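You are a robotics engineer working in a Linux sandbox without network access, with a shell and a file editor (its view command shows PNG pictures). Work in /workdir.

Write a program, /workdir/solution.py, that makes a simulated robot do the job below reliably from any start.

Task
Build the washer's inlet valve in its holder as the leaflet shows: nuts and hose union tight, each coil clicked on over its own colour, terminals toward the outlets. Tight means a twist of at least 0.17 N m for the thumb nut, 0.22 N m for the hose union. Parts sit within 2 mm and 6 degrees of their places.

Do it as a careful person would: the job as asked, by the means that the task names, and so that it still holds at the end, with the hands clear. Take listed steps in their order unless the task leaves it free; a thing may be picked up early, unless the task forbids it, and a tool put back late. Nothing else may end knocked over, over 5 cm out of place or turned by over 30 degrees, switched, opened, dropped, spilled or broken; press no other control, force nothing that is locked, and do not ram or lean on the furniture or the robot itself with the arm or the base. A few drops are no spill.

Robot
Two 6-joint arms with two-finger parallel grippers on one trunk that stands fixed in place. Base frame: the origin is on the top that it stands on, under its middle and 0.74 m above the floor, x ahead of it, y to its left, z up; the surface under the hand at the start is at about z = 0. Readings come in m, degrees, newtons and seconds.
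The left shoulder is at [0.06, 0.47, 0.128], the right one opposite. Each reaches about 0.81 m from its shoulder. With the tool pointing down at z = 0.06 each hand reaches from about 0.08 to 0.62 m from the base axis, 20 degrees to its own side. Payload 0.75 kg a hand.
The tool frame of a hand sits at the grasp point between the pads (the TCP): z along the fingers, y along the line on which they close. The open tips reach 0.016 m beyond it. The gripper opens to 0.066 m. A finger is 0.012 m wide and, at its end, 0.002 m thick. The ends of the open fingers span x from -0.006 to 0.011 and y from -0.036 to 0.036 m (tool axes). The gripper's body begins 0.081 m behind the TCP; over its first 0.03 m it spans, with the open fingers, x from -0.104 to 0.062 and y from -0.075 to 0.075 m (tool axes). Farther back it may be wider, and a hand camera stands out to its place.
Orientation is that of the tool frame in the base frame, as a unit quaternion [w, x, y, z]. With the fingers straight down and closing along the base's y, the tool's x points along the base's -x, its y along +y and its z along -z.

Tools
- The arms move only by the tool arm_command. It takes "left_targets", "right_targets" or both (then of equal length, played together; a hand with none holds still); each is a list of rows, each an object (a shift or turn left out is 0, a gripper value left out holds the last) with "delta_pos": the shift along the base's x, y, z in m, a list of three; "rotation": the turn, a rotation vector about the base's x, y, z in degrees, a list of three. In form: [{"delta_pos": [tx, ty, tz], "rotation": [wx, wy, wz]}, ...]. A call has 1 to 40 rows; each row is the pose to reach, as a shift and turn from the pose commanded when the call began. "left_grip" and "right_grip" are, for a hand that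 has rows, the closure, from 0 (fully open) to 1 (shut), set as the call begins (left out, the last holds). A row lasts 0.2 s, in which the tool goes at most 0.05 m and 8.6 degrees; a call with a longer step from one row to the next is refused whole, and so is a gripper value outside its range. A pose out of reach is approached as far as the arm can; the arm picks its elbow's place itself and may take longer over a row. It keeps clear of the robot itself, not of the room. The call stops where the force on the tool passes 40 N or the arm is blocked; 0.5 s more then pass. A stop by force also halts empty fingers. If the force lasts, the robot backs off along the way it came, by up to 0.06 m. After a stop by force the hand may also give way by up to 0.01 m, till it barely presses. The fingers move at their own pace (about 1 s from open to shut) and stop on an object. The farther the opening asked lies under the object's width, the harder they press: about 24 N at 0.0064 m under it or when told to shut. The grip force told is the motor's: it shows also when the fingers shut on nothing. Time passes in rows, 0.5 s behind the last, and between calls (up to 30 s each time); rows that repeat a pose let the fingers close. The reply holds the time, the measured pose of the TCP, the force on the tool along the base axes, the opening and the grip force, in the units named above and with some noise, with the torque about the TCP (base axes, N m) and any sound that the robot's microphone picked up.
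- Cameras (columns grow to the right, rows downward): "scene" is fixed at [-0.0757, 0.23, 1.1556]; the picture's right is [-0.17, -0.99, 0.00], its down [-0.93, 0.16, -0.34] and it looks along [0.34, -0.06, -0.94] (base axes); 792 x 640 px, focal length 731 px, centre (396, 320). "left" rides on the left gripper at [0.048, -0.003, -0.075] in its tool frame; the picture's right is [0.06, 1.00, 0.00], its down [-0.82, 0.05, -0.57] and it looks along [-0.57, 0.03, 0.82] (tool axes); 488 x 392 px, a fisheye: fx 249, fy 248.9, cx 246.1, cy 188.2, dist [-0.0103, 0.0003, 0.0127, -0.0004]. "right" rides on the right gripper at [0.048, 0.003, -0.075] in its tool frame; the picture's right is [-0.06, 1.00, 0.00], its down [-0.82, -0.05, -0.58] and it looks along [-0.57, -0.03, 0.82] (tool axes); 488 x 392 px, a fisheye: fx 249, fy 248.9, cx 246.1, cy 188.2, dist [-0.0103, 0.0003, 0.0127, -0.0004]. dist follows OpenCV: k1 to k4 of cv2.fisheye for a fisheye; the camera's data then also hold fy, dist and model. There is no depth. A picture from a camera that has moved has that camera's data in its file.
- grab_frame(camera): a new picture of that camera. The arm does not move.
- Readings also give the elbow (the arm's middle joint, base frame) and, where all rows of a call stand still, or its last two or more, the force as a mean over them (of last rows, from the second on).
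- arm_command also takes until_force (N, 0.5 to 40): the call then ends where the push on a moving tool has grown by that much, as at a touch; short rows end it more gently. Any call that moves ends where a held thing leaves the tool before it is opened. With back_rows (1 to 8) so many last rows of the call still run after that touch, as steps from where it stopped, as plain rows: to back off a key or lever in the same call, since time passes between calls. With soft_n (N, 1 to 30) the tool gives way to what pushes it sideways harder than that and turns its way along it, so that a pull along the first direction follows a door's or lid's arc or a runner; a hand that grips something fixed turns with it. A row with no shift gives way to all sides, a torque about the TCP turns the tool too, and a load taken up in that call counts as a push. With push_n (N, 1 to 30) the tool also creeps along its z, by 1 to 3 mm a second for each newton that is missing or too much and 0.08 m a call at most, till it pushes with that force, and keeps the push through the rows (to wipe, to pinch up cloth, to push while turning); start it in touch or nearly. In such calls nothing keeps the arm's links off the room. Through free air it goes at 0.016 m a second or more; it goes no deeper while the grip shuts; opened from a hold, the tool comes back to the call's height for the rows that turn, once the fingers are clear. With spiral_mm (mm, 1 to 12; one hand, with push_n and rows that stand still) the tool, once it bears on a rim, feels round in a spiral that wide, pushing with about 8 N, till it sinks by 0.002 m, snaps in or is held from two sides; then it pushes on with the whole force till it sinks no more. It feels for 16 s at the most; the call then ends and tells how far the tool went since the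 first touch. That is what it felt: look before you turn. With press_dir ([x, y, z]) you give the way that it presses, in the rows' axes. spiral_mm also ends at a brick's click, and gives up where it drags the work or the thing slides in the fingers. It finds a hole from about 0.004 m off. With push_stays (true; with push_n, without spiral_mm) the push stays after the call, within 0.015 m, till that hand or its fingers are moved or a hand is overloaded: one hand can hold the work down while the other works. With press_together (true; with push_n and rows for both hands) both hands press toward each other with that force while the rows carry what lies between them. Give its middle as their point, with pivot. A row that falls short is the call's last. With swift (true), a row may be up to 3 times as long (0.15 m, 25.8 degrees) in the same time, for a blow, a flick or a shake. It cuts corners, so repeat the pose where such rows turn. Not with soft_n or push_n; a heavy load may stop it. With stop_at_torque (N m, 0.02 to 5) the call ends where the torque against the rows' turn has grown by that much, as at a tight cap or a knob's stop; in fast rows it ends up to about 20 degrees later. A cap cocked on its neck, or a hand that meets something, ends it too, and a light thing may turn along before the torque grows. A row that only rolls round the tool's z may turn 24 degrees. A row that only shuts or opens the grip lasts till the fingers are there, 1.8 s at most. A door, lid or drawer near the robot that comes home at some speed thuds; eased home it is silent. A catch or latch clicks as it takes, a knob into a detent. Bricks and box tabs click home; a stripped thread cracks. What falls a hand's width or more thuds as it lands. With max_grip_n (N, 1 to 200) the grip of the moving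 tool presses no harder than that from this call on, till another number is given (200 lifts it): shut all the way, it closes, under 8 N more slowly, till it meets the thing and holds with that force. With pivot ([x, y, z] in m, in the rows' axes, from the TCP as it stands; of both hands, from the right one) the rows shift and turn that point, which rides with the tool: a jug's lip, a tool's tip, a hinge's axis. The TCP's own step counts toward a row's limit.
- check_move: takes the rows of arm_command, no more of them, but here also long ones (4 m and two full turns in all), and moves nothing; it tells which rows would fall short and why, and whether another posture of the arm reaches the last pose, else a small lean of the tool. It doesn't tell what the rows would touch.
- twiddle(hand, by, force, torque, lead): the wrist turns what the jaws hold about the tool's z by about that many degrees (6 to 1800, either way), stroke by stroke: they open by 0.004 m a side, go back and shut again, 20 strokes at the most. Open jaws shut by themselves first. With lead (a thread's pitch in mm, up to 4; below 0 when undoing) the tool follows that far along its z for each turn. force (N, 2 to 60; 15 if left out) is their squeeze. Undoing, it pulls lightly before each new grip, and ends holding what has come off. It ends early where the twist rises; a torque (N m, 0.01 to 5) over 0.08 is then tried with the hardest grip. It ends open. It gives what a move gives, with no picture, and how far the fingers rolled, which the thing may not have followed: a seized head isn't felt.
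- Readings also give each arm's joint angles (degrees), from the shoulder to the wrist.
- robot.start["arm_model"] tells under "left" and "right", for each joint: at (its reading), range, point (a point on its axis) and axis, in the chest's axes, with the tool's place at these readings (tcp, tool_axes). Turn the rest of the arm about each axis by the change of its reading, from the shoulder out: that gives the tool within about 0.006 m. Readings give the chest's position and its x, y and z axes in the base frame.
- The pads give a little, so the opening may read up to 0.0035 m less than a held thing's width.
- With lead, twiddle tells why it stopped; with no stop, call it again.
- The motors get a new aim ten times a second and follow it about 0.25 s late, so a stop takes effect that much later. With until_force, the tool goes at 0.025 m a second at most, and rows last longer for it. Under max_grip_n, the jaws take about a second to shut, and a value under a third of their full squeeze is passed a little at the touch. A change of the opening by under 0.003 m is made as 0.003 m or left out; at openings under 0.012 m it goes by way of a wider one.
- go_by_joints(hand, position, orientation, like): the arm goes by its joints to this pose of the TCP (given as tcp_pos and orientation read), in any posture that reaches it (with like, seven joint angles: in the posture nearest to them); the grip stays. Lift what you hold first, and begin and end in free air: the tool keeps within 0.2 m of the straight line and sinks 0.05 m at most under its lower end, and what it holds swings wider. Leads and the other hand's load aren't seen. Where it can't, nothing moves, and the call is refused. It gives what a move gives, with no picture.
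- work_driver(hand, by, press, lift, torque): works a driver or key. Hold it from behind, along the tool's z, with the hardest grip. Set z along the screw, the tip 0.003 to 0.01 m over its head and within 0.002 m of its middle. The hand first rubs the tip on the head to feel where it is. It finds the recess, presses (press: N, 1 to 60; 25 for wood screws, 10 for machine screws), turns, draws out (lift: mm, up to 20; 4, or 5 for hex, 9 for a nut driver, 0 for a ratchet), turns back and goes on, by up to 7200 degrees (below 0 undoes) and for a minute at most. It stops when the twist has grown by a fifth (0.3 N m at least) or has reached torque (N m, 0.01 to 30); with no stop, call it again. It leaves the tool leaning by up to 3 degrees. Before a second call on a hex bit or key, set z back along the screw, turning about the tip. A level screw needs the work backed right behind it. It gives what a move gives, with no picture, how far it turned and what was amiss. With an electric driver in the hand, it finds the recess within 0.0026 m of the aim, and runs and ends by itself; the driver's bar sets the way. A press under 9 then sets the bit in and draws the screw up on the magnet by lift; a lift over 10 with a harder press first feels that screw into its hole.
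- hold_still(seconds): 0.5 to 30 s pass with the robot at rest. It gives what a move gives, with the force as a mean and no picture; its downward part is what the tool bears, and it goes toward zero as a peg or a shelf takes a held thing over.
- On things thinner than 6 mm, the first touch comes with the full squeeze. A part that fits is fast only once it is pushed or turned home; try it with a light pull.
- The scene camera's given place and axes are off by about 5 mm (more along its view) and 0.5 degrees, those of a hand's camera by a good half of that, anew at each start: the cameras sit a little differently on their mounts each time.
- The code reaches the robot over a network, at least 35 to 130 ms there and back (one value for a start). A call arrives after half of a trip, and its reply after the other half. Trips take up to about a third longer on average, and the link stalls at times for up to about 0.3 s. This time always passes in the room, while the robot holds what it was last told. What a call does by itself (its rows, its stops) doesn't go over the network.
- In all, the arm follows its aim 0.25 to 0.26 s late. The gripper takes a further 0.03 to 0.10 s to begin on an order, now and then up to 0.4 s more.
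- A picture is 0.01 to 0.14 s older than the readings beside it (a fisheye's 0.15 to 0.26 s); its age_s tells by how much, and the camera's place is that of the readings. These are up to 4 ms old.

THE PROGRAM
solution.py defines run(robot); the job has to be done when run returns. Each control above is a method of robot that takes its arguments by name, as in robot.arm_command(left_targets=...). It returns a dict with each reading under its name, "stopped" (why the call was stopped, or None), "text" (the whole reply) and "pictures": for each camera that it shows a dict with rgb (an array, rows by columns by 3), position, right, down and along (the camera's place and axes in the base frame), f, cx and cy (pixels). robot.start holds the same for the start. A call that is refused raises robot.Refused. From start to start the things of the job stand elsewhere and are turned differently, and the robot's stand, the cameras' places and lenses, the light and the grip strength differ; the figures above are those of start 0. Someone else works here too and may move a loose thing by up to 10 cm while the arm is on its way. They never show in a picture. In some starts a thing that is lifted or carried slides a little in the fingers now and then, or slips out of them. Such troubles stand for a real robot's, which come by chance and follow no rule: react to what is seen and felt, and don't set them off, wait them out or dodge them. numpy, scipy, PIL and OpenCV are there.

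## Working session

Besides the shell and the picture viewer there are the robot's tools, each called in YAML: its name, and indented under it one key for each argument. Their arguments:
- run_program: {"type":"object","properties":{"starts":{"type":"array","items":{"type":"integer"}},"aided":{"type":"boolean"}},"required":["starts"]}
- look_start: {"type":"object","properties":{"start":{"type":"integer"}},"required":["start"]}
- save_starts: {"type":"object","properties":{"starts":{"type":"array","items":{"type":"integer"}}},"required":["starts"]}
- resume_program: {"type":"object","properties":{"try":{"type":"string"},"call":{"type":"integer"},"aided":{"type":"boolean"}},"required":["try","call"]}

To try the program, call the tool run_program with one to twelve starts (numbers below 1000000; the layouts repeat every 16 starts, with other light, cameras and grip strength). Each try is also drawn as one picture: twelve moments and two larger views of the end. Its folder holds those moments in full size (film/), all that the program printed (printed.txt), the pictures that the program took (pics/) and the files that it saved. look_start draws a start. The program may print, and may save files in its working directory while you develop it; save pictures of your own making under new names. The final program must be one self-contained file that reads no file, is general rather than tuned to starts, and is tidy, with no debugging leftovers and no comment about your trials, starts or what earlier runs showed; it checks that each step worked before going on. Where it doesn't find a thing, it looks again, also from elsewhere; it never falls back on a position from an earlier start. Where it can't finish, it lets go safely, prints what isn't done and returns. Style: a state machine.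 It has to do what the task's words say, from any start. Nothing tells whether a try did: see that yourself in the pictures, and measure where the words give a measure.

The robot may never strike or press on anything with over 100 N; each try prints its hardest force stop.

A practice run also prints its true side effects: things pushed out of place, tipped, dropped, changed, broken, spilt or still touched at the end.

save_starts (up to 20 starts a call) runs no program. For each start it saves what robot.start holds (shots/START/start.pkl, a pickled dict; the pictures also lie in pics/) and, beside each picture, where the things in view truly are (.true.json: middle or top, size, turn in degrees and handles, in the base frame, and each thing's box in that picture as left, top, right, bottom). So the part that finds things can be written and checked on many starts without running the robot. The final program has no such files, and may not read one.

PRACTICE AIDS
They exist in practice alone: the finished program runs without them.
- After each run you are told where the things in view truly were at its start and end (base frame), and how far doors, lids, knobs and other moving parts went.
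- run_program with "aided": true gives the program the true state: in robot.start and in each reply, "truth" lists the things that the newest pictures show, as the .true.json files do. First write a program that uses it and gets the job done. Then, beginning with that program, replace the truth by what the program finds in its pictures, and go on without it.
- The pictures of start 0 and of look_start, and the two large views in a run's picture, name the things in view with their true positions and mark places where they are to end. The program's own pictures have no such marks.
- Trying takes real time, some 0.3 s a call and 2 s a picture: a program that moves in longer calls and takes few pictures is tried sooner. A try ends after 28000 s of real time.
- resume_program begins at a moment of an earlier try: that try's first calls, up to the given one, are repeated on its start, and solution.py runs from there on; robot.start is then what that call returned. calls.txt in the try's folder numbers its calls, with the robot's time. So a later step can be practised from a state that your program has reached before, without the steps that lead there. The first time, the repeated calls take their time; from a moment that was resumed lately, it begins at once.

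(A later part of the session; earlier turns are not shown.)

```bash
cd /workdir && cat src/d_arm.py src/e_calib.py
```

```text
# ---------------------------------------------------------------- arms

class Trouble(Exception):
    """A step did not work out."""


POINTING_DOWN = np.diag([-1.0, 1.0, -1.0])


def hand_axes(yaw, pitch=0.0):
    """Fingers down with the camera looking along the heading yaw; pitch swings the tips that way."""
    return turn(yaw * EZ) @ turn(-pitch * EY) @ POINTING_DOWN


def heading_and_lean(axes):
    swing = np.cross(-EZ, axes[:, 2])
    lean = swing / np.sinc(np.arccos(np.clip(-axes[2, 2], -1, 1)) / np.pi)
    return Pose(R=turn(-lean) @ axes @ POINTING_DOWN).yaw, lean


def as_row(way):
    return {"delta_pos": way[:3].tolist(), "rotation": np.degrees(way[3:]).tolist()}


class Chain:
    """The kinematics of an arm's six moving joints."""

    def __init__(self, model, chest):
        self.used = [i for i, (low, high) in enumerate(model["range"]) if high > low]
        self.start = np.radians(model["at"])[self.used]
        self.limits = np.radians(model["range"])[self.used]
        self.points = chest(np.array(model["point"])[self.used])
        self.axes = unit(np.array(model["axis"], float)[self.used]) @ chest.R.T
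        self.tool = chest @ Pose(model["tcp"], squared_up(np.array(model["tool_axes"]).T))
        self.screw = np.sign(self.axes[5] @ self.tool.R[:, 2])      # the way in which the last joint drives a screw in
        self.points[5], self.axes[5] = self.tool.p, self.screw * self.tool.R[:, 2]

    def corrected(self, offsets, shift, lean):
        """The same arm with its joints reading low by offsets, and its foot shifted and leaning."""
        shoulder = Pose(self.points[1])
        foot = shoulder.moved(shift, lean) @ shoulder.inverse
        other = copy.copy(self)
        other.start, other.points = self.start - offsets, foot(self.points)
        other.axes, other.tool = self.axes @ foot.R.T, foot @ self.tool
        return other

    def links(self, joints):
        moved, points, axes = Pose(), [], []
        for point, axis, angle in zip(self.points, self.axes, joints - self.start):
            points.append(moved(point))
            axes.append(moved.R @ axis)
            rotation = turn(axis * angle)
            moved = moved @ Pose(point - rotation @ point, rotation)
        return moved @ self.tool, np.array(points), np.array(axes)

    def pose(self, joints):
        return self.links(joints)[0]

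    def jacobian(self, joints, held=Pose()):
        tool, points, axes = self.links(joints)
        pose = tool @ held
        return pose, np.vstack([np.cross(axes, pose.p - points).T, axes.T])

    def solve(self, goal, joints):
        """The joint angles near these that give a pose, or None."""
        for _ in range(25):
            pose, jacobian = self.jacobian(joints)
            way = pose.way_to(goal)
            if np.abs(way).max() < 1e-6:
                return joints
            step = np.linalg.solve(jacobian.T @ jacobian + 1e-7 * np.eye(6), jacobian.T @ way)
            joints = joints + step * min(1, 0.3 / np.abs(step).max())
        return None


class Arm:
    """One arm. Poses are true ones: the joints' offsets and friction are allowed for here."""

    BAND = np.array([0.22, 0.62, 0.36, 0.28, 0.33, 0.28]) * DEG     # lead at which friction lets a joint go
    SAG = np.array([[0, 1.85, 1.2, 2, 2, 0], [0, 1, 0, 0, 0, 0]]) * DEG     # per metre of the hand's and elbow's lever
    LEVERS = np.array([0.65, 0.65, 0.5, 0.2, 0.2, 0])       # the farthest that the TCP gets from each axis
    WIDEST = 0.066
    ELBOW = np.array([20, 165]) * DEG
    WRIST_BEND = 10 * DEG       # the least: a straight wrist cannot follow every turn

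    def __init__(self, robot, side):
        start = robot.start
        self.robot, self.side = robot, side
        chest = Pose(start["chest position"], np.array(start["chest axes"]).T)
        self.chain = self.told = Chain(start["arm_model"][side], chest)
        self.shoulder = self.told.points[1]
        self.wrist = self.told.tool.inverse(self.told.points[4]) * EZ       # in the tool's frame
        straight = np.r_[self.told.start[:2], self.ELBOW[0], self.told.start[3:]]
        self.stretch = np.linalg.norm(self.told.pose(straight)(self.wrist) - self.shoulder)
        self.clicked = False
        self.read(start)
        self.mount = self.told_mount = self.pose.inverse @ camera_pose(start["pictures"][side])
        self.resync()
        self.aim = self.told.solve(Pose(self.told.pose(self.aim).p, POINTING_DOWN), self.aim)

    def read(self, reply):
        """Takes the joint angles that agree best with all of the readings."""
        joints = np.radians(reply[self.side + "_joint angles"])[self.chain.used]
        w, x, y, z = reply[self.side + "_orientation"]
        told = Pose(reply[self.side + "_tcp_pos"], Rotation.from_quat([x, y, z, w]).as_matrix())
        pose, jacobian = self.told.jacobian(joints)
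        weights = np.repeat([1 / (0.06 * MM), 1 / (0.06 * DEG)], 3)
        system = np.vstack([jacobian * weights[:, None], np.eye(6) / (0.035 * DEG)])
        self.joints = joints + np.linalg.lstsq(system, np.r_[pose.way_to(told) * weights, np.zeros(6)], rcond=None)[0]
        self.opening, self.squeeze, self.force, self.torque = (
            reply[self.side + name] for name in ("_opening", "_grasp_force", "_wrist_force", "_torque"))
        self.clicked |= bool(re.search("heard:.*(snap|click)", reply["text"]))
        self.reply = reply

    def resync(self):
        """Takes the commanded pose to be the one that holds the arm where it is."""
        self.extra = np.zeros(6)            # what the joints need hereabouts besides their sag
        self.aim = self.resting(self.joints)

    def resting(self, joints):
        """The aim at which the arm rests at these readings, with no load on its friction."""
        tool, points, axes = self.told.links(joints)
        hand, elbow = ((np.cross(weight - points, EZ) * axes).sum(1) for weight in (tool(-0.1 * EZ), points[2]))
        return joints + hand * self.SAG[0] + elbow * self.SAG[1] + np.clip(self.extra, -1.6 * DEG, 1.6 * DEG)

    @property
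    def pose(self):
        return self.chain.pose(self.joints)

    def azimuth(self, point):
        return np.arctan2(point[1] - self.shoulder[1], point[0] - self.shoulder[0])

    def radius(self, point):
        return np.hypot(*(point[:2] - self.shoulder[:2]))

    def view(self):
        """A picture of the hand's camera, taken once the arm has come to rest."""
        self.wait()
        return View(self.robot.grab_frame(camera=self.side)["pictures"][self.side], self)

    def side_view(self):
        """A picture with the hand rolled by about a quarter turn."""
        angle = self.chain.screw * self.aim[5]
        aims = self.rolled(angle - np.copysign(80 * DEG, angle), 20 * DEG)
        self.send(aims[:max(self.clear_rows(aims), 0)])
        return self.view()

    def grip(self, opening):
        """Brings the fingers to an opening, or onto what lies between them."""
        self.send([self.aim] * 2, opening)

    def relax(self, opening=None):
        """Stops pushing, and only then opens."""
        self.send(list(np.linspace(self.aim, self.resting(self.joints), 4)[1:]))
        if opening:
            self.grip(opening)

    def wait(self, seconds=0.5):
        self.read(self.robot.hold_still(seconds=seconds))

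    def send(self, aims, opening=None, **options):
        """Plays these joint aims as rows; tells whether they ran to their end."""
        for first in range(0, len(aims), 40):
            commanded = self.told.pose(self.aim)
            ways = [commanded.way_to(self.told.pose(aim)) for aim in aims[first:first + 40]]
            options[self.side + "_targets"] = [as_row(way) for way in ways]
            if opening is not None:
                options[self.side + "_grip"] = float(np.clip(1 - opening / self.WIDEST, 0, 1))
            self.read(self.robot.arm_command(**options))
            self.aim = aims[first + len(ways) - 1]
            if self.reply["stopped"] or "out of reach" in self.reply["text"]:
                self.resync()
                return False
        return True

    def polar(self, pose):
        heading, lean = heading_and_lean(pose.R)
        azimuth = self.azimuth(pose.p)
        return np.r_[self.radius(pose.p), azimuth, pose.p[2], wrapped(heading - azimuth), turn(-azimuth * EZ) @ lean]

    def unpolar(self, values):
        radius, azimuth, z, heading = values[:4]
        swing = turn(azimuth * EZ)
        place = np.r_[(self.shoulder + radius * swing[:, 0])[:2], z]
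        return Pose(place, swing @ turn(values[4:]) @ hand_axes(heading))

    def plan(self, goals, pace):
        """Joint readings, one a row, on a way through these poses."""
        path = [self.joints]
        for goal in goals:
            path += self.arc(path[-1], goal, pace) or self.swing(path[-1], goal, pace)
            path += path[-1:] * (goal is not goals[-1])     # a pause keeps the arm from cutting the corner
        return np.array(path[1:])

    def arc(self, joints, goal, pace):
        """The way round the shoulder to a pose, or None where the arm cannot follow it."""
        a, b, path = self.polar(self.chain.pose(joints)), self.polar(goal), []
        length = np.linalg.norm([b[0] - a[0], max(a[0], b[0]) * (b[1] - a[1]), b[2] - a[2]])
        angle = abs(b[1] - a[1] + b[3] - a[3]) + np.linalg.norm(b[4:] - a[4:]) + 0.5 * abs(b[1] - a[1])
        count = int(max(length / pace, angle / (6.5 * DEG))) + 1
        for share in np.arange(1, count + 1) / count:
            before, joints = joints, self.chain.solve(self.unpolar(a + share * (b - a)), joints)
            if joints is None or not self.allows(joints, DEG) or np.abs(joints - before).max() > 20 * DEG:
                return None
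            path.append(joints)
        return path

    def swing(self, joints, goal, pace):
        """The way to a pose with each joint turning evenly."""
        end = self.posture(goal, DEG)
        if end is None:
            raise Trouble("a pose is out of the %s arm's reach" % self.side)
        say("SWING", np.degrees(joints).round().tolist(), np.degrees(end).round().tolist())  # DEV
        change = np.abs(end - joints)
        count = int(max(change @ self.LEVERS / pace, change.sum() / (6.5 * DEG))) + 1
        return list(np.linspace(joints, end, count + 1)[1:])

    def posture(self, pose, margin=6 * DEG):
        """The joint readings at a pose, or None where it is out of reach."""
        joints = self.chain.start
        if np.linalg.norm(pose(self.wrist) - self.shoulder) > self.stretch:
            return None
        a, b = self.polar(self.chain.pose(joints)), self.polar(pose)
        for share in (0.5, 1):
            joints = self.chain.solve(self.unpolar(a + share * (b - a)), joints)
            if joints is None:
                return None
        return joints if self.allows(joints, margin) else None

    def way_up(self, pose, height):
        """Poses from this one up to a height: straight up as far as the arm reaches, then toward an easier posture."""
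        if pose.p[2] > height:
            return []
        place, way = self.polar(pose), []
        for z in np.linspace(place[2], height, 7)[1:]:
            below, place = place, np.r_[place[:2], z, place[3:]]
            for step in range(30):
                pose = self.unpolar(place)
                if self.posture(pose, 3 * DEG) is not None:
                    break
                place[0] += 3 * MM * np.sign(0.38 - self.radius(pose(self.wrist)))
                place[3:] *= 1 if 3 * MM * step < z - below[2] else 0.97
            if place[0] != below[0] and not way:
                way.append(below)
        return [self.unpolar(values) for values in way + [place]]

    def allows(self, joints, margin):
        low, high = self.chain.limits.T.copy()
        (low[2], high[2]), low[4] = self.ELBOW, self.WRIST_BEND
        return bool(((joints > low + margin) & (joints < high - margin)).all())

    def clear_rows(self, aims):
        """Asks the robot how many of these aims the arm can follow without meeting the robot itself."""
        commanded = self.told.pose(self.aim)
        rows = [as_row(commanded.way_to(self.told.pose(aim))) for aim in aims]
        short = re.search(r"fall short: rows? (\d+)", self.robot.check_move(**{self.side + "_targets": rows})["text"])
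        return int(short[1]) - 2 if short else len(aims)

    def move(self, *goals, pace=0.035, opening=None, free=True):
        """Goes through these poses. free tells that nothing is touched, so that the arm can learn from its miss."""
        if not goals:
            return
        path = self.plan(goals, pace)
        before = path[-2] if len(path) > 1 else self.joints
        path = np.vstack([path[:-1], before + np.outer([0.6, 0.88, 1], path[-1] - before)])
        recent = path - np.vstack([np.tile(self.joints, (4, 1)), path])[:len(path)]
        way = np.clip(recent / (0.15 * DEG), -1, 1)
        self.extra *= np.exp(-np.linalg.norm((path[-1] - self.joints)[:5]) / (25 * DEG))
        aims = [self.resting(joints) + lead for joints, lead in zip(path, way * self.BAND)]
        if not self.send(aims + [aims[-1], self.resting(path[-1])], opening):
            raise Trouble("the %s arm was stopped: %s" % (self.side, self.reply["stopped"] or "out of reach"))
        if free:
            short = (path[-1] - self.joints) * (np.abs(way[-1]) > 0.9)
            self.extra, self.aim = self.extra + 0.6 * short, self.aim - 0.2 * short

    def rolled(self, to, pace):
        """Aims that turn the last joint alone to an angle, which counts the way that drives a screw in."""
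        goal = np.r_[self.aim[:5], self.chain.screw * to]
        return list(np.linspace(self.aim, goal, int(abs(goal[5] - self.aim[5]) / pace) + 2)[1:])

    def roll_range(self):
        """The angles between which the open hand can roll where it is."""
        self.send(self.rolled(0, 22 * DEG))
        ends = []
        for end in (-160 * DEG, 160 * DEG):
            aims = [self.aim] + self.rolled(end, 10 * DEG)
            ends.append(self.chain.screw * aims[max(self.clear_rows(aims[1:]), 0)][5])
        return ends

    def twist(self, to, pace, torque):
        """Rolls toward an angle; tells whether it met that torque on the way."""
        if self.send(self.rolled(to, pace), stop_at_torque=torque):
            return False
        if "torque" not in str(self.reply["stopped"]):
            raise Trouble("the %s hand was stopped: %s" % (self.side, self.reply["stopped"]))
        return True

    def nudge(self, change):
        """Shifts some joints by a little, while friction keeps the others where they are."""
        before, way = self.joints, np.sign(change)
        rest = self.resting(before + change)
        self.send([rest + way * self.BAND / 2] * 2 + [rest])
        short = way * (before + change - self.joints)
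        stuck = way * (self.joints - before) < 0.025 * DEG
        self.extra += way * np.where(stuck, np.maximum(0.5 * short, 0) + 0.07 * DEG, 0.5 * short)

    def dip(self, depth):
        """Lowers the hand by the shoulder alone, so that the other joints keep their places; it presses but lightly."""
        goal = self.joints - depth / self.chain.jacobian(self.joints)[1][2, 1] * np.eye(6)[1]
        way = np.sign(goal - self.joints)
        for more in (0.1 * DEG, 0.55 * DEG):
            short = way @ (goal - self.joints)
            if short > 0.2 * DEG:
                peak = self.resting(goal) + way * (self.BAND + more)
                self.send([peak - way * short * share for share in (0.6, 0.3, 0, 0)] + [peak - way * self.BAND])

    def bear_down(self, depth):
        """Aims the shoulder so far past its friction that the hand presses lightly, and follows down by that depth."""
        change = -depth / self.chain.jacobian(self.joints)[1][2, 1]
        shoulder = self.resting(self.joints)[1] + change + np.sign(change) * self.BAND[1]
        self.send([np.r_[self.aim[0], shoulder, self.aim[2:]]])

    def push(self, pose, force):
        """Presses the tool down on a pose, harder and harder, till something clicks or it bears that force."""
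        for lead in np.arange(pose.p[2] - self.pose.p[2] + 4 * MM, 2 * MM * force, 3 * MM):
            joints = self.chain.solve(pose.raised(-lead), self.joints)
            if joints is None or not self.send([self.resting(joints)] * 2) or self.clicked or self.force[2] > force:
                break
        self.relax()

    def settle(self, goal, held=Pose(), side=0.6 * MM, height=1.0 * MM, yaw=1.0 * DEG, above=0.0):
        """Nudges till the frame held (in the tool's) lies about that near the goal, or else that far above it, on the
        arc along which the shoulder alone will lower it there."""
        scale = np.diag(1 / np.array([side, side, height, 0.9 * DEG, 0.9 * DEG, yaw]))
        for attempt in range(18):
            pose, jacobian = self.chain.jacobian(self.joints, held)
            arc = jacobian[:, 1] / jacobian[2, 1] * (above > 0)
            scale[:2, 2] = -arc[:2] / side
            error = scale @ (pose.way_to(goal) + above * arc)
            self.tries = attempt  # DEV
            if max(np.hypot(*error[:2]), abs(error[2]), np.hypot(*error[3:5]), abs(error[5])) < 1 + attempt / 20:
                break
            self.nudge(fewest_joints(scale @ jacobian, error))


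def fewest_joints(jacobian, error):
    """A small joint change that brings a scaled error well under one, moving as few joints as it can."""
    def best(chosen):
        part = jacobian[:, chosen]
        change = np.zeros(6)
        change[chosen] = np.linalg.solve(part.T @ part + np.eye(len(chosen)) / (2 * DEG) ** 2, part.T @ error)
        return np.linalg.norm(error - jacobian @ change), change

    chosen = list(range(6))
    while len(chosen) > 1:
        fewer = min(([j for j in chosen if j != drop] for drop in chosen), key=lambda rest: best(rest)[0])
        if best(fewer)[0] > 0.75:
            break
        chosen = fewer
    return best(chosen)[1]


# ---------------------------------------------------------------- calibration on the table's texture

CELL = 0.7 * MM
PATCH = 20


def table_colour(views):
    """The table fills most of the views, so its colour is their usual one."""
    return np.median(np.vstack([view.image[::4, ::4][view.clear[::4, ::4] > 0] for view in views]), 0)


def table_mask(colours, arm):
    """1 for the colours that this arm's camera gives the bare table, in light or shade."""
    red, green, blue = np.moveaxis(np.log((colours + 3) / arm.table_colour), -1, 0)
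    tint = np.log(arm.table_colour[2] / arm.table_colour[0])
    bare = (blue - red > -0.55 * tint) & (blue - red < 0.6) & (blue - green < 0.35) & (blue - green > -0.15) & (blue > -0.8)
    return bare.astype(np.float32)


class TableMap:
    """The table's fine texture in a view, as seen from straight above on a grid that all views share."""

    SIZE = 640

    def __init__(self, view):
        middle = view.pose.p + 0.3 * view.pose.p[2] * view.pose.R[:, 2]
        self.corner = np.round(middle[:2] / CELL).astype(int) - self.SIZE // 2
        x, y = np.meshgrid(*(CELL * (self.corner[:, None] + np.arange(self.SIZE))), indexing="ij")
        points = np.stack([x, y, 0 * x], -1)
        pixels = view.pixels(points)
        bare = cv2.erode(table_mask(view.image, view.arm), np.ones((7, 7))) * view.clear
        sharp = ((points - view.pose.p) ** 2).sum(2) < 0.45 * view.pose.p[2]
        valid = ((sample(bare, pixels) > 0.99) & sharp).astype(np.float32)
        shade = sample(np.log(view.image.sum(2) + 1), pixels) * valid
        fine, coarse = (cv2.GaussianBlur(shade, (0, 0), s) / (cv2.GaussianBlur(valid, (0, 0), s) + 1e-6)
                        for s in (1.2, 5))
        self.texture = (fine - coarse) * valid
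        self.cover = cv2.blur(valid, (2 * PATCH + 1,) * 2) > 0.97

    def covers(self, cell, margin):
        i, j = cell - self.corner
        return min(i, j) >= margin and max(i, j) < self.SIZE - margin and self.cover[i, j]

    def patch(self, cell, half):
        i, j = cell - self.corner
        return self.texture[i - half:i + half + 1, j - half:j + half + 1]


def peak_offset(before, at, after):
    return 0.5 * (before - after) / np.minimum(before - 2 * at + after, -1e-9)


def match_table(views, search):
    """Pairs of views, and their pairs of rays, that show the same spot of the table."""
    maps, pairs, rays = [TableMap(view) for view in views], [], []
    low, high = np.min([m.corner for m in maps], 0), np.max([m.corner for m in maps], 0) + TableMap.SIZE
    for cell in np.stack(np.meshgrid(*map(np.arange, low, high, (30, 30))), -1).reshape(-1, 2):
        seen = [k for k, m in enumerate(maps) if m.covers(cell, PATCH + search)]
        if len(seen) < 2:
            continue
        spot = np.r_[cell * CELL, 0]
        a = min(seen, key=lambda k: np.linalg.norm(views[k].pose.p - spot))
        for b in seen:
            if b == a:
                continue
            score = cv2.matchTemplate(maps[b].patch(cell, PATCH + search), maps[a].patch(cell, PATCH),
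                                      cv2.TM_CCOEFF_NORMED)
            i, j = np.unravel_index(score.argmax(), score.shape)
            if score[i, j] > 0.55 and 0 < min(i, j) and max(i, j) < 2 * search:
                shift = [i + peak_offset(*score[i - 1:i + 2, j]), j + peak_offset(*score[i, j - 1:j + 2]), search]
                pairs.append((a, b))
                rays.append((views[a].pose.inverse(spot), views[b].pose.inverse(spot + (np.array(shift) - search) * CELL)))
    return np.array(pairs), unit(np.array(rays).reshape(-1, 2, 3))


def match_equations(poses, pairs, rays, scale):
    """Normal equations for small moves of the cameras that bring matched rays together, and the misses in pixels."""
    places, axes = np.array([pose.p for pose in poses]), np.array([pose.R for pose in poses])

    def misses(moves):
        p = [places[pairs[:, k]] + moves[6 * k:6 * k + 3] for k in (0, 1)]
        R = [(turn(moves[6 * k + 3:6 * k + 6]) @ axes)[pairs[:, k]] for k in (0, 1)]
        ray = np.einsum("nij,nj->ni", R[0], rays[:, 0])
        spots = p[0] - ray * (p[0][:, 2:] / ray[:, 2:])
        return 250 * (unit(np.einsum("nji,nj->ni", R[1], spots - p[1])) - rays[:, 1])

    miss = misses(np.zeros(12))
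    slopes = np.stack([(misses(1e-6 * e) - miss) / 1e-6 for e in np.eye(12)], -1)
    jacobian = np.zeros((len(pairs), 3, len(poses), 6))
    for k in (0, 1):
        jacobian[np.arange(len(pairs)), :, pairs[:, k]] = slopes[..., 6 * k:6 * k + 6]
    jacobian, size = jacobian.reshape(miss.size, -1), np.linalg.norm(miss, axis=1)
    weighted = jacobian.T / np.repeat(0.3 ** 2 * (1 + (size / scale) ** 2), 3)
    return weighted @ jacobian, weighted @ miss.ravel(), size


ARM_ERRORS = np.r_[[2 * DEG] * 6, [2 * MM] * 3, [0.3 * DEG] * 2, [3 * MM] * 3, [0.3 * DEG] * 3]
READING_ERRORS = np.repeat([0.15 * MM, 0.05 * DEG], 3)


def with_errors(arm, errors):
    """The chain and the camera's mount under errors of the joints, of the foot and of the mount."""
    chain = arm.told.corrected(errors[:6], errors[6:9], np.r_[errors[9:11], 0])
    return chain, arm.told_mount.moved(errors[11:14], errors[14:])


def calibrate(arms, views):
    """Corrects the arms' chains and mounts so that all views agree; returns each arm's count of good matches."""
    for arm in arms:
        arm.table_colour = table_colour([view for view in views if view.arm is arm])
    count = len(ARM_ERRORS)
    owner = np.array([arms.index(view.arm) for view in views])
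    spread = np.r_[np.tile(ARM_ERRORS, len(arms)), np.tile(READING_ERRORS, len(views))]
    values = np.zeros(len(spread))
    errors, wobble = values[:count * len(arms)].reshape(-1, count), values[count * len(arms):].reshape(-1, 6)

    def cameras(change):
        settings = [with_errors(arm, own + change) for arm, own in zip(arms, errors)]
        return [settings[k][0].pose(view.joints) @ settings[k][1] for view, k in zip(views, owner)]

    for search, noise in ((48, 1.5), (10, 0.7), (4, 0.4)):
        pairs, rays = match_table(views, search)
        if len(pairs) < 30:
            return [0] * len(arms)
        poses = cameras(0)
        effect = np.zeros((len(views), 6, len(arms), count))
        for column, change in enumerate(1e-6 * np.eye(count)):
            effect[np.arange(len(views)), :, owner, column] = [a.way_to(b) / 1e-6 for a, b in zip(poses, cameras(change))]
        effect = np.hstack([effect.reshape(wobble.size, -1), np.eye(wobble.size)])
        for scale in np.geomspace(search / 2, noise, 10):
            poses = [pose.moved(way[:3], way[3:]) for pose, way in zip(cameras(0), wobble)]
            normal, pull, size = match_equations(poses, pairs, rays, scale)
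            values -= np.linalg.solve(effect.T @ normal @ effect + np.diag(spread ** -2),
                                      effect.T @ pull + values / spread ** 2)
        for arm, own in zip(arms, errors):
            arm.chain, arm.mount = with_errors(arm, own)
        for view in views:
            view.place()
    calibrate.info = errors, wobble, size  # DEV
    return [int(((size < 1) & (owner[pairs] == k).all(1)).sum()) for k in range(len(arms))]
```

```bash
cd /workdir && cat src/f_kinds.py src/g_see.py
```

```text
# ---------------------------------------------------------------- the things of the job

class Kind:
    """A kind of thing: its shape, spots (mm) that show its colour, and the turns (degrees) by which it may fall over."""

    def __init__(self, name, shape, spots, period=0, step=1.5, falls=()):
        self.name, self.shape, self.spots = name, shape, np.array(spots, float) * MM
        self.period = period * DEG          # the turn after which it looks the same; 0 if round
        self.step, self.scale = step * MM, np.ones(3)
        self.corners = np.vstack([piece.corners for piece in shape])
        self.radius, self.height = np.hypot(*self.corners[:, :2].T).max(), self.corners[:, 2].max()
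        self.stances = [Pose()] + [self.grounded(self.centred(turn(fall * DEG))) for fall in falls]

    def centred(self, axes, place=np.zeros(3)):
        """Its pose when it is turned so and has its middle at that place."""
        return Pose(place - axes[:, 2] * self.height / 2, axes)

    def flipped(self, pose):
        """That pose with top and bottom changing places."""
        return pose @ Pose(self.height * EZ, turn(np.pi * EY))

    def grounded(self, pose):
        """That pose, brought up or down till it touches the table."""
        return pose.raised(-pose(self.corners)[:, 2].min())

    def squashed(self, share):
        """The same kind, pressed together along its y to this share of its width."""
        other = copy.copy(self)
        other.scale = np.array([1, share, 1])
        return other

    def edges(self, eye):
        """Points on the edges that it shows to the eye, and the edges' directions there."""
        eye = eye / self.scale
        points, ways = joined(piece.edges(eye, self.step) for piece in self.shape)
        shown = ~hidden(self.shape, eye, points)
        return points[shown] * self.scale, unit(ways[shown] * self.scale)

    def alike(self, pose):
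        """The poses in which it looks as in this one."""
        return [pose @ upright(0, 0, 0, yaw) for yaw in np.arange(0, 359 * DEG, self.period or 15 * DEG)]


def spots_round(radius, z):
    return [(radius * np.cos(a), radius * np.sin(a), z) for a in np.arange(8) * np.pi / 4]


BORES = (-40, 0, 40)
STUDS = (-80, 80)
INLET = 62

HOLDER = Kind("holder", [Box((-118, 118), (-73, 73), (0, 11.8)), Box((-20, 20), (-71, -61), (11.8, 22))]
              + [Ring(3, 12, x, y) for x in (-100, 100) for y in (-60, 60)]
              + [Box((s * 97.7, s * 108), (-45, 15), (11.8, 24.8), rims=(1,)) for s in (-1, 1)]
              + [Box((s * 64, s * 94.7), (-15 + t * 21.5, -15 + t * 30), (11.8, 24.8), rims=(1,))
                 for s in (-1, 1) for t in (-1, 1)],
              [(x, y, 12) for x in (-40, 0, 40) for y in (-30, 0, 30, 55)], 360, 4)
BODY = Kind("body", [Box((-94, 94), (-18, 18), (0, 23.8), 2), Box((-16, 16), (18, 77.7), (0, 17), 2),
                     Rod(13, (17, 45.1), 0, INLET, rims=(1,)), Ring(9.3, 45.1, 0, INLET)]
            + [piece for x in BORES for piece in (
                Ring(12.1, 23.8, x), Rod(6.6, (-25.5, -18), x, 8.5, rims=(0,), along_y=True),
                Rod(5.6, (-40, -25.5), x, 8.5, rims=(0,), along_y=True))]
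            + [piece for x in STUDS for piece in (
                Box((x - 12, x + 12), (-12, 12), (23.8, 27.8), rims=(1,)), Rod(3, (27.8, 47.3), x, rims=(1,)))],
            [(x, y, 24) for x in (-60, -20, 20, 60) for y in (-12, 12)], 360, 2.5)
DIAPHRAGM = Kind("diaphragm", [Rod(11.5, (0, 3)), Rod(6, (3, 15.7), rims=(1,)), Ring(4, 15.7)],
                 spots_round(9.5, 3), falls=(113 * EY, 180 * EY))
RACK = Kind("rack", [Box((-85, 85), (-20, 20), (0, 14))], [(x, 13, 14) for x in (-45, 0, 45)], 180, 4)
STAND = Kind("stand", [Box((s * 54, s * 66), (-24.5, 24.5), (0, 14)) for s in (-1, 1)], [], 180, 4)
PLUNGER = Kind("plunger", [Rod(3.5, (0.6, 29.4)), Ring(2.8, 0), Ring(2.8, 30)], [(0, 0, 30)], step=0.6, falls=(90 * EY,))
TUBE = Kind("guide tube", [Rod(11.5, (0, 4.5), rims=(0,)), Rod(15, (4.5, 8.4)), Rod(8.65, (8.4, 41), rims=(1,))],
            spots_round(4, 42), falls=(101 * EY, 180 * EY))
PLATE = Kind("clamp plate", [Box((-92.5, 92.5), (-16, 16), (0, 4), 5)] + [Ring(9.6, 4, x, depth=4) for x in BORES]
             + [Ring(4, 4, x, depth=4) for x in STUDS], [(x, y, 4) for x in (-60, -20, 20, 60) for y in (-9, 9)], 180, 2.5)
NUT = Kind("thumb nut", [Rod(6.9, (0, 3.4), rims=(0,)), Rod(10.9, (3.4, 13.8)), Ring(3, 13.8), Ring(3.6, 0)],
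           spots_round(7, 14), falls=(90 * EY, 180 * EY))
STRAINER = Kind("strainer", [Rod(8.6, (0, 13), rims=(0,)), Rod(12, (13, 15.3)), Rod(6, (15.3, 27), rims=(1,)),
                             Ring(3.6, 27)], spots_round(9.5, 15.3), falls=(75 * EY, 117 * EY, 180 * EY))
SEAL = Kind("seal", [Rod(11, (0, 0.9), rims=(), sides=False), Rod(11.9, (0.9, 4.8)), Ring(6.9, 4.8, depth=4.8)], spots_round(9.5, 5))
UNION = Kind("hose union", [Rod(17.5, (0, 19)), Rod(8.5, (19, 42.3), rims=(1,)), Ring(6.6, 42.3), Ring(13.5, 0)],
             spots_round(14, 19), falls=(90 * EY, 111 * EY, 180 * EY))
COIL = Kind("coil", [Box((-15.1, 15.1), (-15.1, 15.1), (0, 26.1), 4), Ring(9.1, 26.1), Ring(9.1, 0),
                     Box((-8.9, 8.9), (-22.8, -15), (4, 17.8))]
            + [Box((s * 1.7, s * 7), (-19.5, -18.6), (17.8, 25), rims=(1,)) for s in (-1, 1)],
            spots_round(12, 26), 360, falls=(90 * EY, -90 * EY, 180 * EY, 90 * EX, -90 * EX))


class Thing:
    def __init__(self, kind, pose, support=1.0):
        self.kind, self.pose, self.support = kind, pose, support

    def hides(self, eye, points):
        inward = self.pose.inverse
        return hidden(self.kind.shape, inward(eye), inward(points))

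    def distance(self, points):
        points = self.pose.inverse(points)
        return np.min([piece.distance(points) for piece in self.kind.shape], 0)

    def neighbours(self, things):
        return [other for other in things if other is not self
                and np.linalg.norm(other.pose.p - self.pose.p) < other.kind.radius + self.kind.radius + 0.05]

    @property
    def top(self):
        return self.pose(self.kind.corners)[:, 2].max()

    @property
    def bottom(self):
        return self.pose(self.kind.corners)[:, 2].min()

    @property
    def middle(self):
        return self.pose(self.kind.height / 2 * EZ)

    @property
    def fallen(self):
        return self.pose.tilt > 30 * DEG


# ---------------------------------------------------------------- finding things by their edges

def in_sight(view, points, blockers=()):
    """The points' pixels, and which of them nothing is known to hide."""
    pixels = view.pixels(points)
    shown = sample(view.clear, pixels[None])[0] > 0.99
    for thing in blockers:
        shown &= ~thing.hides(view.pose.p, points)
    return pixels, shown


def nearest_edges(view, pixels, normals, reach):
    """How many pixels along each normal the likeliest edge lies, and how sure an edge it is (0 to 1)."""
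    steps = np.arange(-reach - 1.5, reach + 1.51, 0.5)
    lines = pixels[:, None] + steps[:, None] * normals[:, None]
    along = normals[:, None, ::-1] * (1, -1)
    profile = sum(sample(view.image, lines + k * along, cv2.INTER_CUBIC) for k in (-1, 0, 1)) / 3
    slope = np.linalg.norm(profile[:, 2:] - profile[:, :-2], axis=2)
    before, at, after = slope[:, :-2], slope[:, 1:-1], slope[:, 2:]
    merit = np.sqrt(at) * (at >= before) * (at > after) * np.exp(-0.85 * (steps[2:-2] / reach) ** 2)
    best = np.arange(len(pixels)), merit.argmax(1)
    contrast = at[best] * (merit[best] > 0) / (profile[:, 2:-2].mean(2)[best] + 60)
    offsets = steps[2:-2][best[1]] + 0.5 * np.clip(peak_offset(before[best], at[best], after[best]), -1, 1)
    return offsets, np.clip(contrast / 0.14, 0, 1) ** 2


FLAT = np.array([10 * MM, 10 * MM, 0.2 * MM, 0.1 * DEG, 0.1 * DEG, 10 * DEG])


def fit(kind, pose, views, spread=FLAT, reaches=(4, 3, 2, 1.5, 1.5), blockers=(), axes=np.eye(3)):
    """The thing near this pose whose edges lie best on those in the views; spread (along axes) holds it back."""
    both = np.kron(np.eye(2), axes)
    stiffness, guess, support = both @ np.diag(spread ** -2.0) @ both.T, pose, 0.0
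    if not kind.period:
        stiffness[3:, 3:] += np.outer(pose.R[:, 2], pose.R[:, 2]) / (0.1 * DEG) ** 2
    for reach in reaches:
        normal, pull, found, sought = stiffness.copy(), stiffness @ pose.way_to(guess), 0.0, 0
        for view in views:
            points, ways = kind.edges(pose.inverse(view.pose.p))
            points, ways = pose(points), ways @ pose.R.T
            pixels, shown = in_sight(view, points, blockers)
            if shown.sum() < 6:
                continue
            points, ways, pixels = points[shown], ways[shown], pixels[shown]
            slopes = np.stack([view.pixels(points + 1e-5 * axis) - pixels for axis in np.eye(3)], 1) / 1e-5
            along = np.einsum("nk,nkc->nc", ways, slopes)
            normals = unit(along[:, ::-1] * (1, -1) + 1e-9)
            offsets, sure = nearest_edges(view, pixels, normals, reach)
            shift = np.einsum("nkc,nc->nk", slopes, normals)
            jacobian = np.hstack([shift, np.cross(points - pose.p, shift)])
            share = np.minimum(np.linalg.norm(along, axis=1) * kind.step / 3, 1)
            weights = share * sure / (1 + (offsets / (0.3 * reach + 0.2)) ** 2) ** 2
            normal += jacobian.T @ (jacobian * weights[:, None])
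            pull += jacobian.T @ (weights * offsets)
            found, sought = found + (share * sure * np.exp(-offsets ** 2)).sum(), sought + share.sum()
        way = np.linalg.solve(normal, pull)
        pose, support = pose.moved(way[:3], way[3:]), found / (sought + 5)
    return Thing(kind, pose, support)


def best_fit(kind, poses, views, spread=FLAT, **options):
    """The best of the fits that begin at each of these poses."""
    return max((fit(kind, pose, views, spread, **options) for pose in poses), key=lambda thing: thing.support)


def fit_around(kind, pose, views, blockers):
    """The best fit within some millimetres of a pose."""
    starts = [pose.moved((x * MM, y * MM, 0)) for x, y in product((-5, -2.5, 0, 2.5, 5), repeat=2)]
    rough = best_fit(kind, starts, views, reaches=(3, 2), blockers=blockers)
    return fit(kind, rough.pose, views, reaches=(2, 1.5, 1.5), blockers=blockers)


def colours_at(view, points, blockers):
    """The colours of those points that are in sight."""
    pixels, shown = in_sight(view, points, blockers)
    return sample(view.image, pixels[None])[0][shown]


def colour_of(thing, views, spots=None, blockers=()):
    """The usual colour at a thing's spots, in shares of the table's."""
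    points = thing.pose(thing.kind.spots if spots is None else np.array(spots) * MM)
    colours = np.vstack([colours_at(view, points, blockers) / view.arm.table_colour for view in views])
    return np.median(colours, 0) if len(colours) else np.ones(3)


class EdgeMaps:
    """Level edges on which the views agree, as maps of a part of the table, one for each height asked for."""

    CELL, LAYER = 1.25 * MM, 4 * MM
    NEAR = 0.24         # how far from a camera's foot its picture is used

    def __init__(self, views, low, high):
        self.views, self.low, self.maps = views, np.array(low), {}
        self.size = np.ceil((np.array(high) - low) / self.CELL).astype(int)

    def at(self, height):
        """Edges as complex numbers whose angle is twice that of their normals."""
        level = round(height / MM)
        if level not in self.maps:
            total, weight = np.zeros(self.size, np.complex64), np.full(self.size, 1e-3, np.float32)
            for view in self.views:
                middle = (view.pose.p[:2] + 0.05 * view.pose.R[:2, 2] - self.low) / self.CELL
                first, last = (np.clip(middle + s * self.NEAR / self.CELL, 0, self.size).astype(int) for s in (-1, 1))
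                if (last - first).min() < 8:
                    continue
                x, y = np.meshgrid(*(self.low[k] + self.CELL * np.arange(first[k], last[k]) for k in (0, 1)), indexing="ij")
                points = np.stack([x, y, 0 * x + level * MM], -1)
                pixels = view.pixels(points)
                shade = np.log(sample(view.image, pixels) + 25)
                gx, gy = (cv2.Sobel(shade, -1, k, 1 - k, scale=1 / 8) for k in (0, 1))
                edges = ((gx + 1j * gy) ** 2).sum(2) / ((gx * gx + gy * gy).sum(2) + 0.07 ** 2)
                drop, squared = view.pose.p[2] - level * MM, ((points - view.pose.p) ** 2).sum(2)
                trust = sample(view.clear, pixels) * (0.15 * drop / np.maximum(squared, 0.15 * drop)) ** 2
                window = np.s_[first[0]:last[0], first[1]:last[1]]
                total[window] += trust * edges
                weight[window] += trust
            self.maps[level] = total / (weight + 0.05)
        return self.maps[level]

    def candidates(self, kind, stance, count):
        """The likeliest poses of a kind of thing that rests as in this one, each with its score."""
        pooled = 2 if kind.radius > 50 * MM else 1
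        cell = pooled * self.CELL
        points, ways = kind.edges(stance.inverse(EZ))
        points, ways = stance(points), ways @ stance.R.T
        reach = np.hypot(*points[:, :2].T).max()
        half, levels, layers = int(reach / cell) + 2, np.round(points[:, 2] / self.LAYER), []
        for level in np.unique(levels):
            chosen = (levels == level) & (np.abs(ways[:, 2]) < 0.6)
            if chosen.sum() > 2:
                edges = self.at(points[chosen, 2].mean())
                parts = [cv2.blur(part.copy(), (2 * pooled - 1,) * 2)[::pooled, ::pooled].copy() for part in (edges.real, edges.imag)]
                layers.append((points[chosen, :2] @ (1, 1j), ways[chosen, :2] @ (1j, -1), parts))
        best, best_yaw = np.zeros((2,) + layers[0][2][0].shape, np.float32)
        period = 2 * np.pi if np.sin(stance.tilt) > 0.1 else kind.period
        for yaw in np.arange(0, period or 1e-9, min(2 * cell / reach, 10 * DEG)):
            score = 0
            for places, normals, parts in layers:
                places, pattern = places * np.exp(1j * yaw) / cell, np.zeros((2 * half + 1,) * 2, np.complex64)
                cells = tuple(np.round(part).astype(int) + half for part in (places.real, places.imag))
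                np.add.at(pattern, cells, (normals * np.exp(1j * yaw)) ** 2)
                score += sum(cv2.filter2D(edges, -1, part.copy(), borderType=cv2.BORDER_CONSTANT)
                             for edges, part in zip(parts, (pattern.real, pattern.imag)))
            best_yaw[score > best] = yaw
            best = np.maximum(best, score)
        found, total = [], sum(len(layer[0]) for layer in layers)
        for _ in range(count):
            i, j = np.unravel_index(best.argmax(), best.shape)
            found.append((best[i, j] / total, upright(*(self.low + cell * np.array([i, j])), 0, best_yaw[i, j]) @ stance))
            cv2.circle(best, (int(j), int(i)), int(12 * MM / cell), -1, -1)
        return found


def best_views(kind, pose, views, count=6):
    """The views that show a thing there largest and most fully."""
    def merit(view):
        return in_sight(view, pose(kind.corners))[1].mean() ** 2 / np.linalg.norm(view.pose.p - pose.p) ** 2

    return sorted(views, key=merit, reverse=True)[:count]
```

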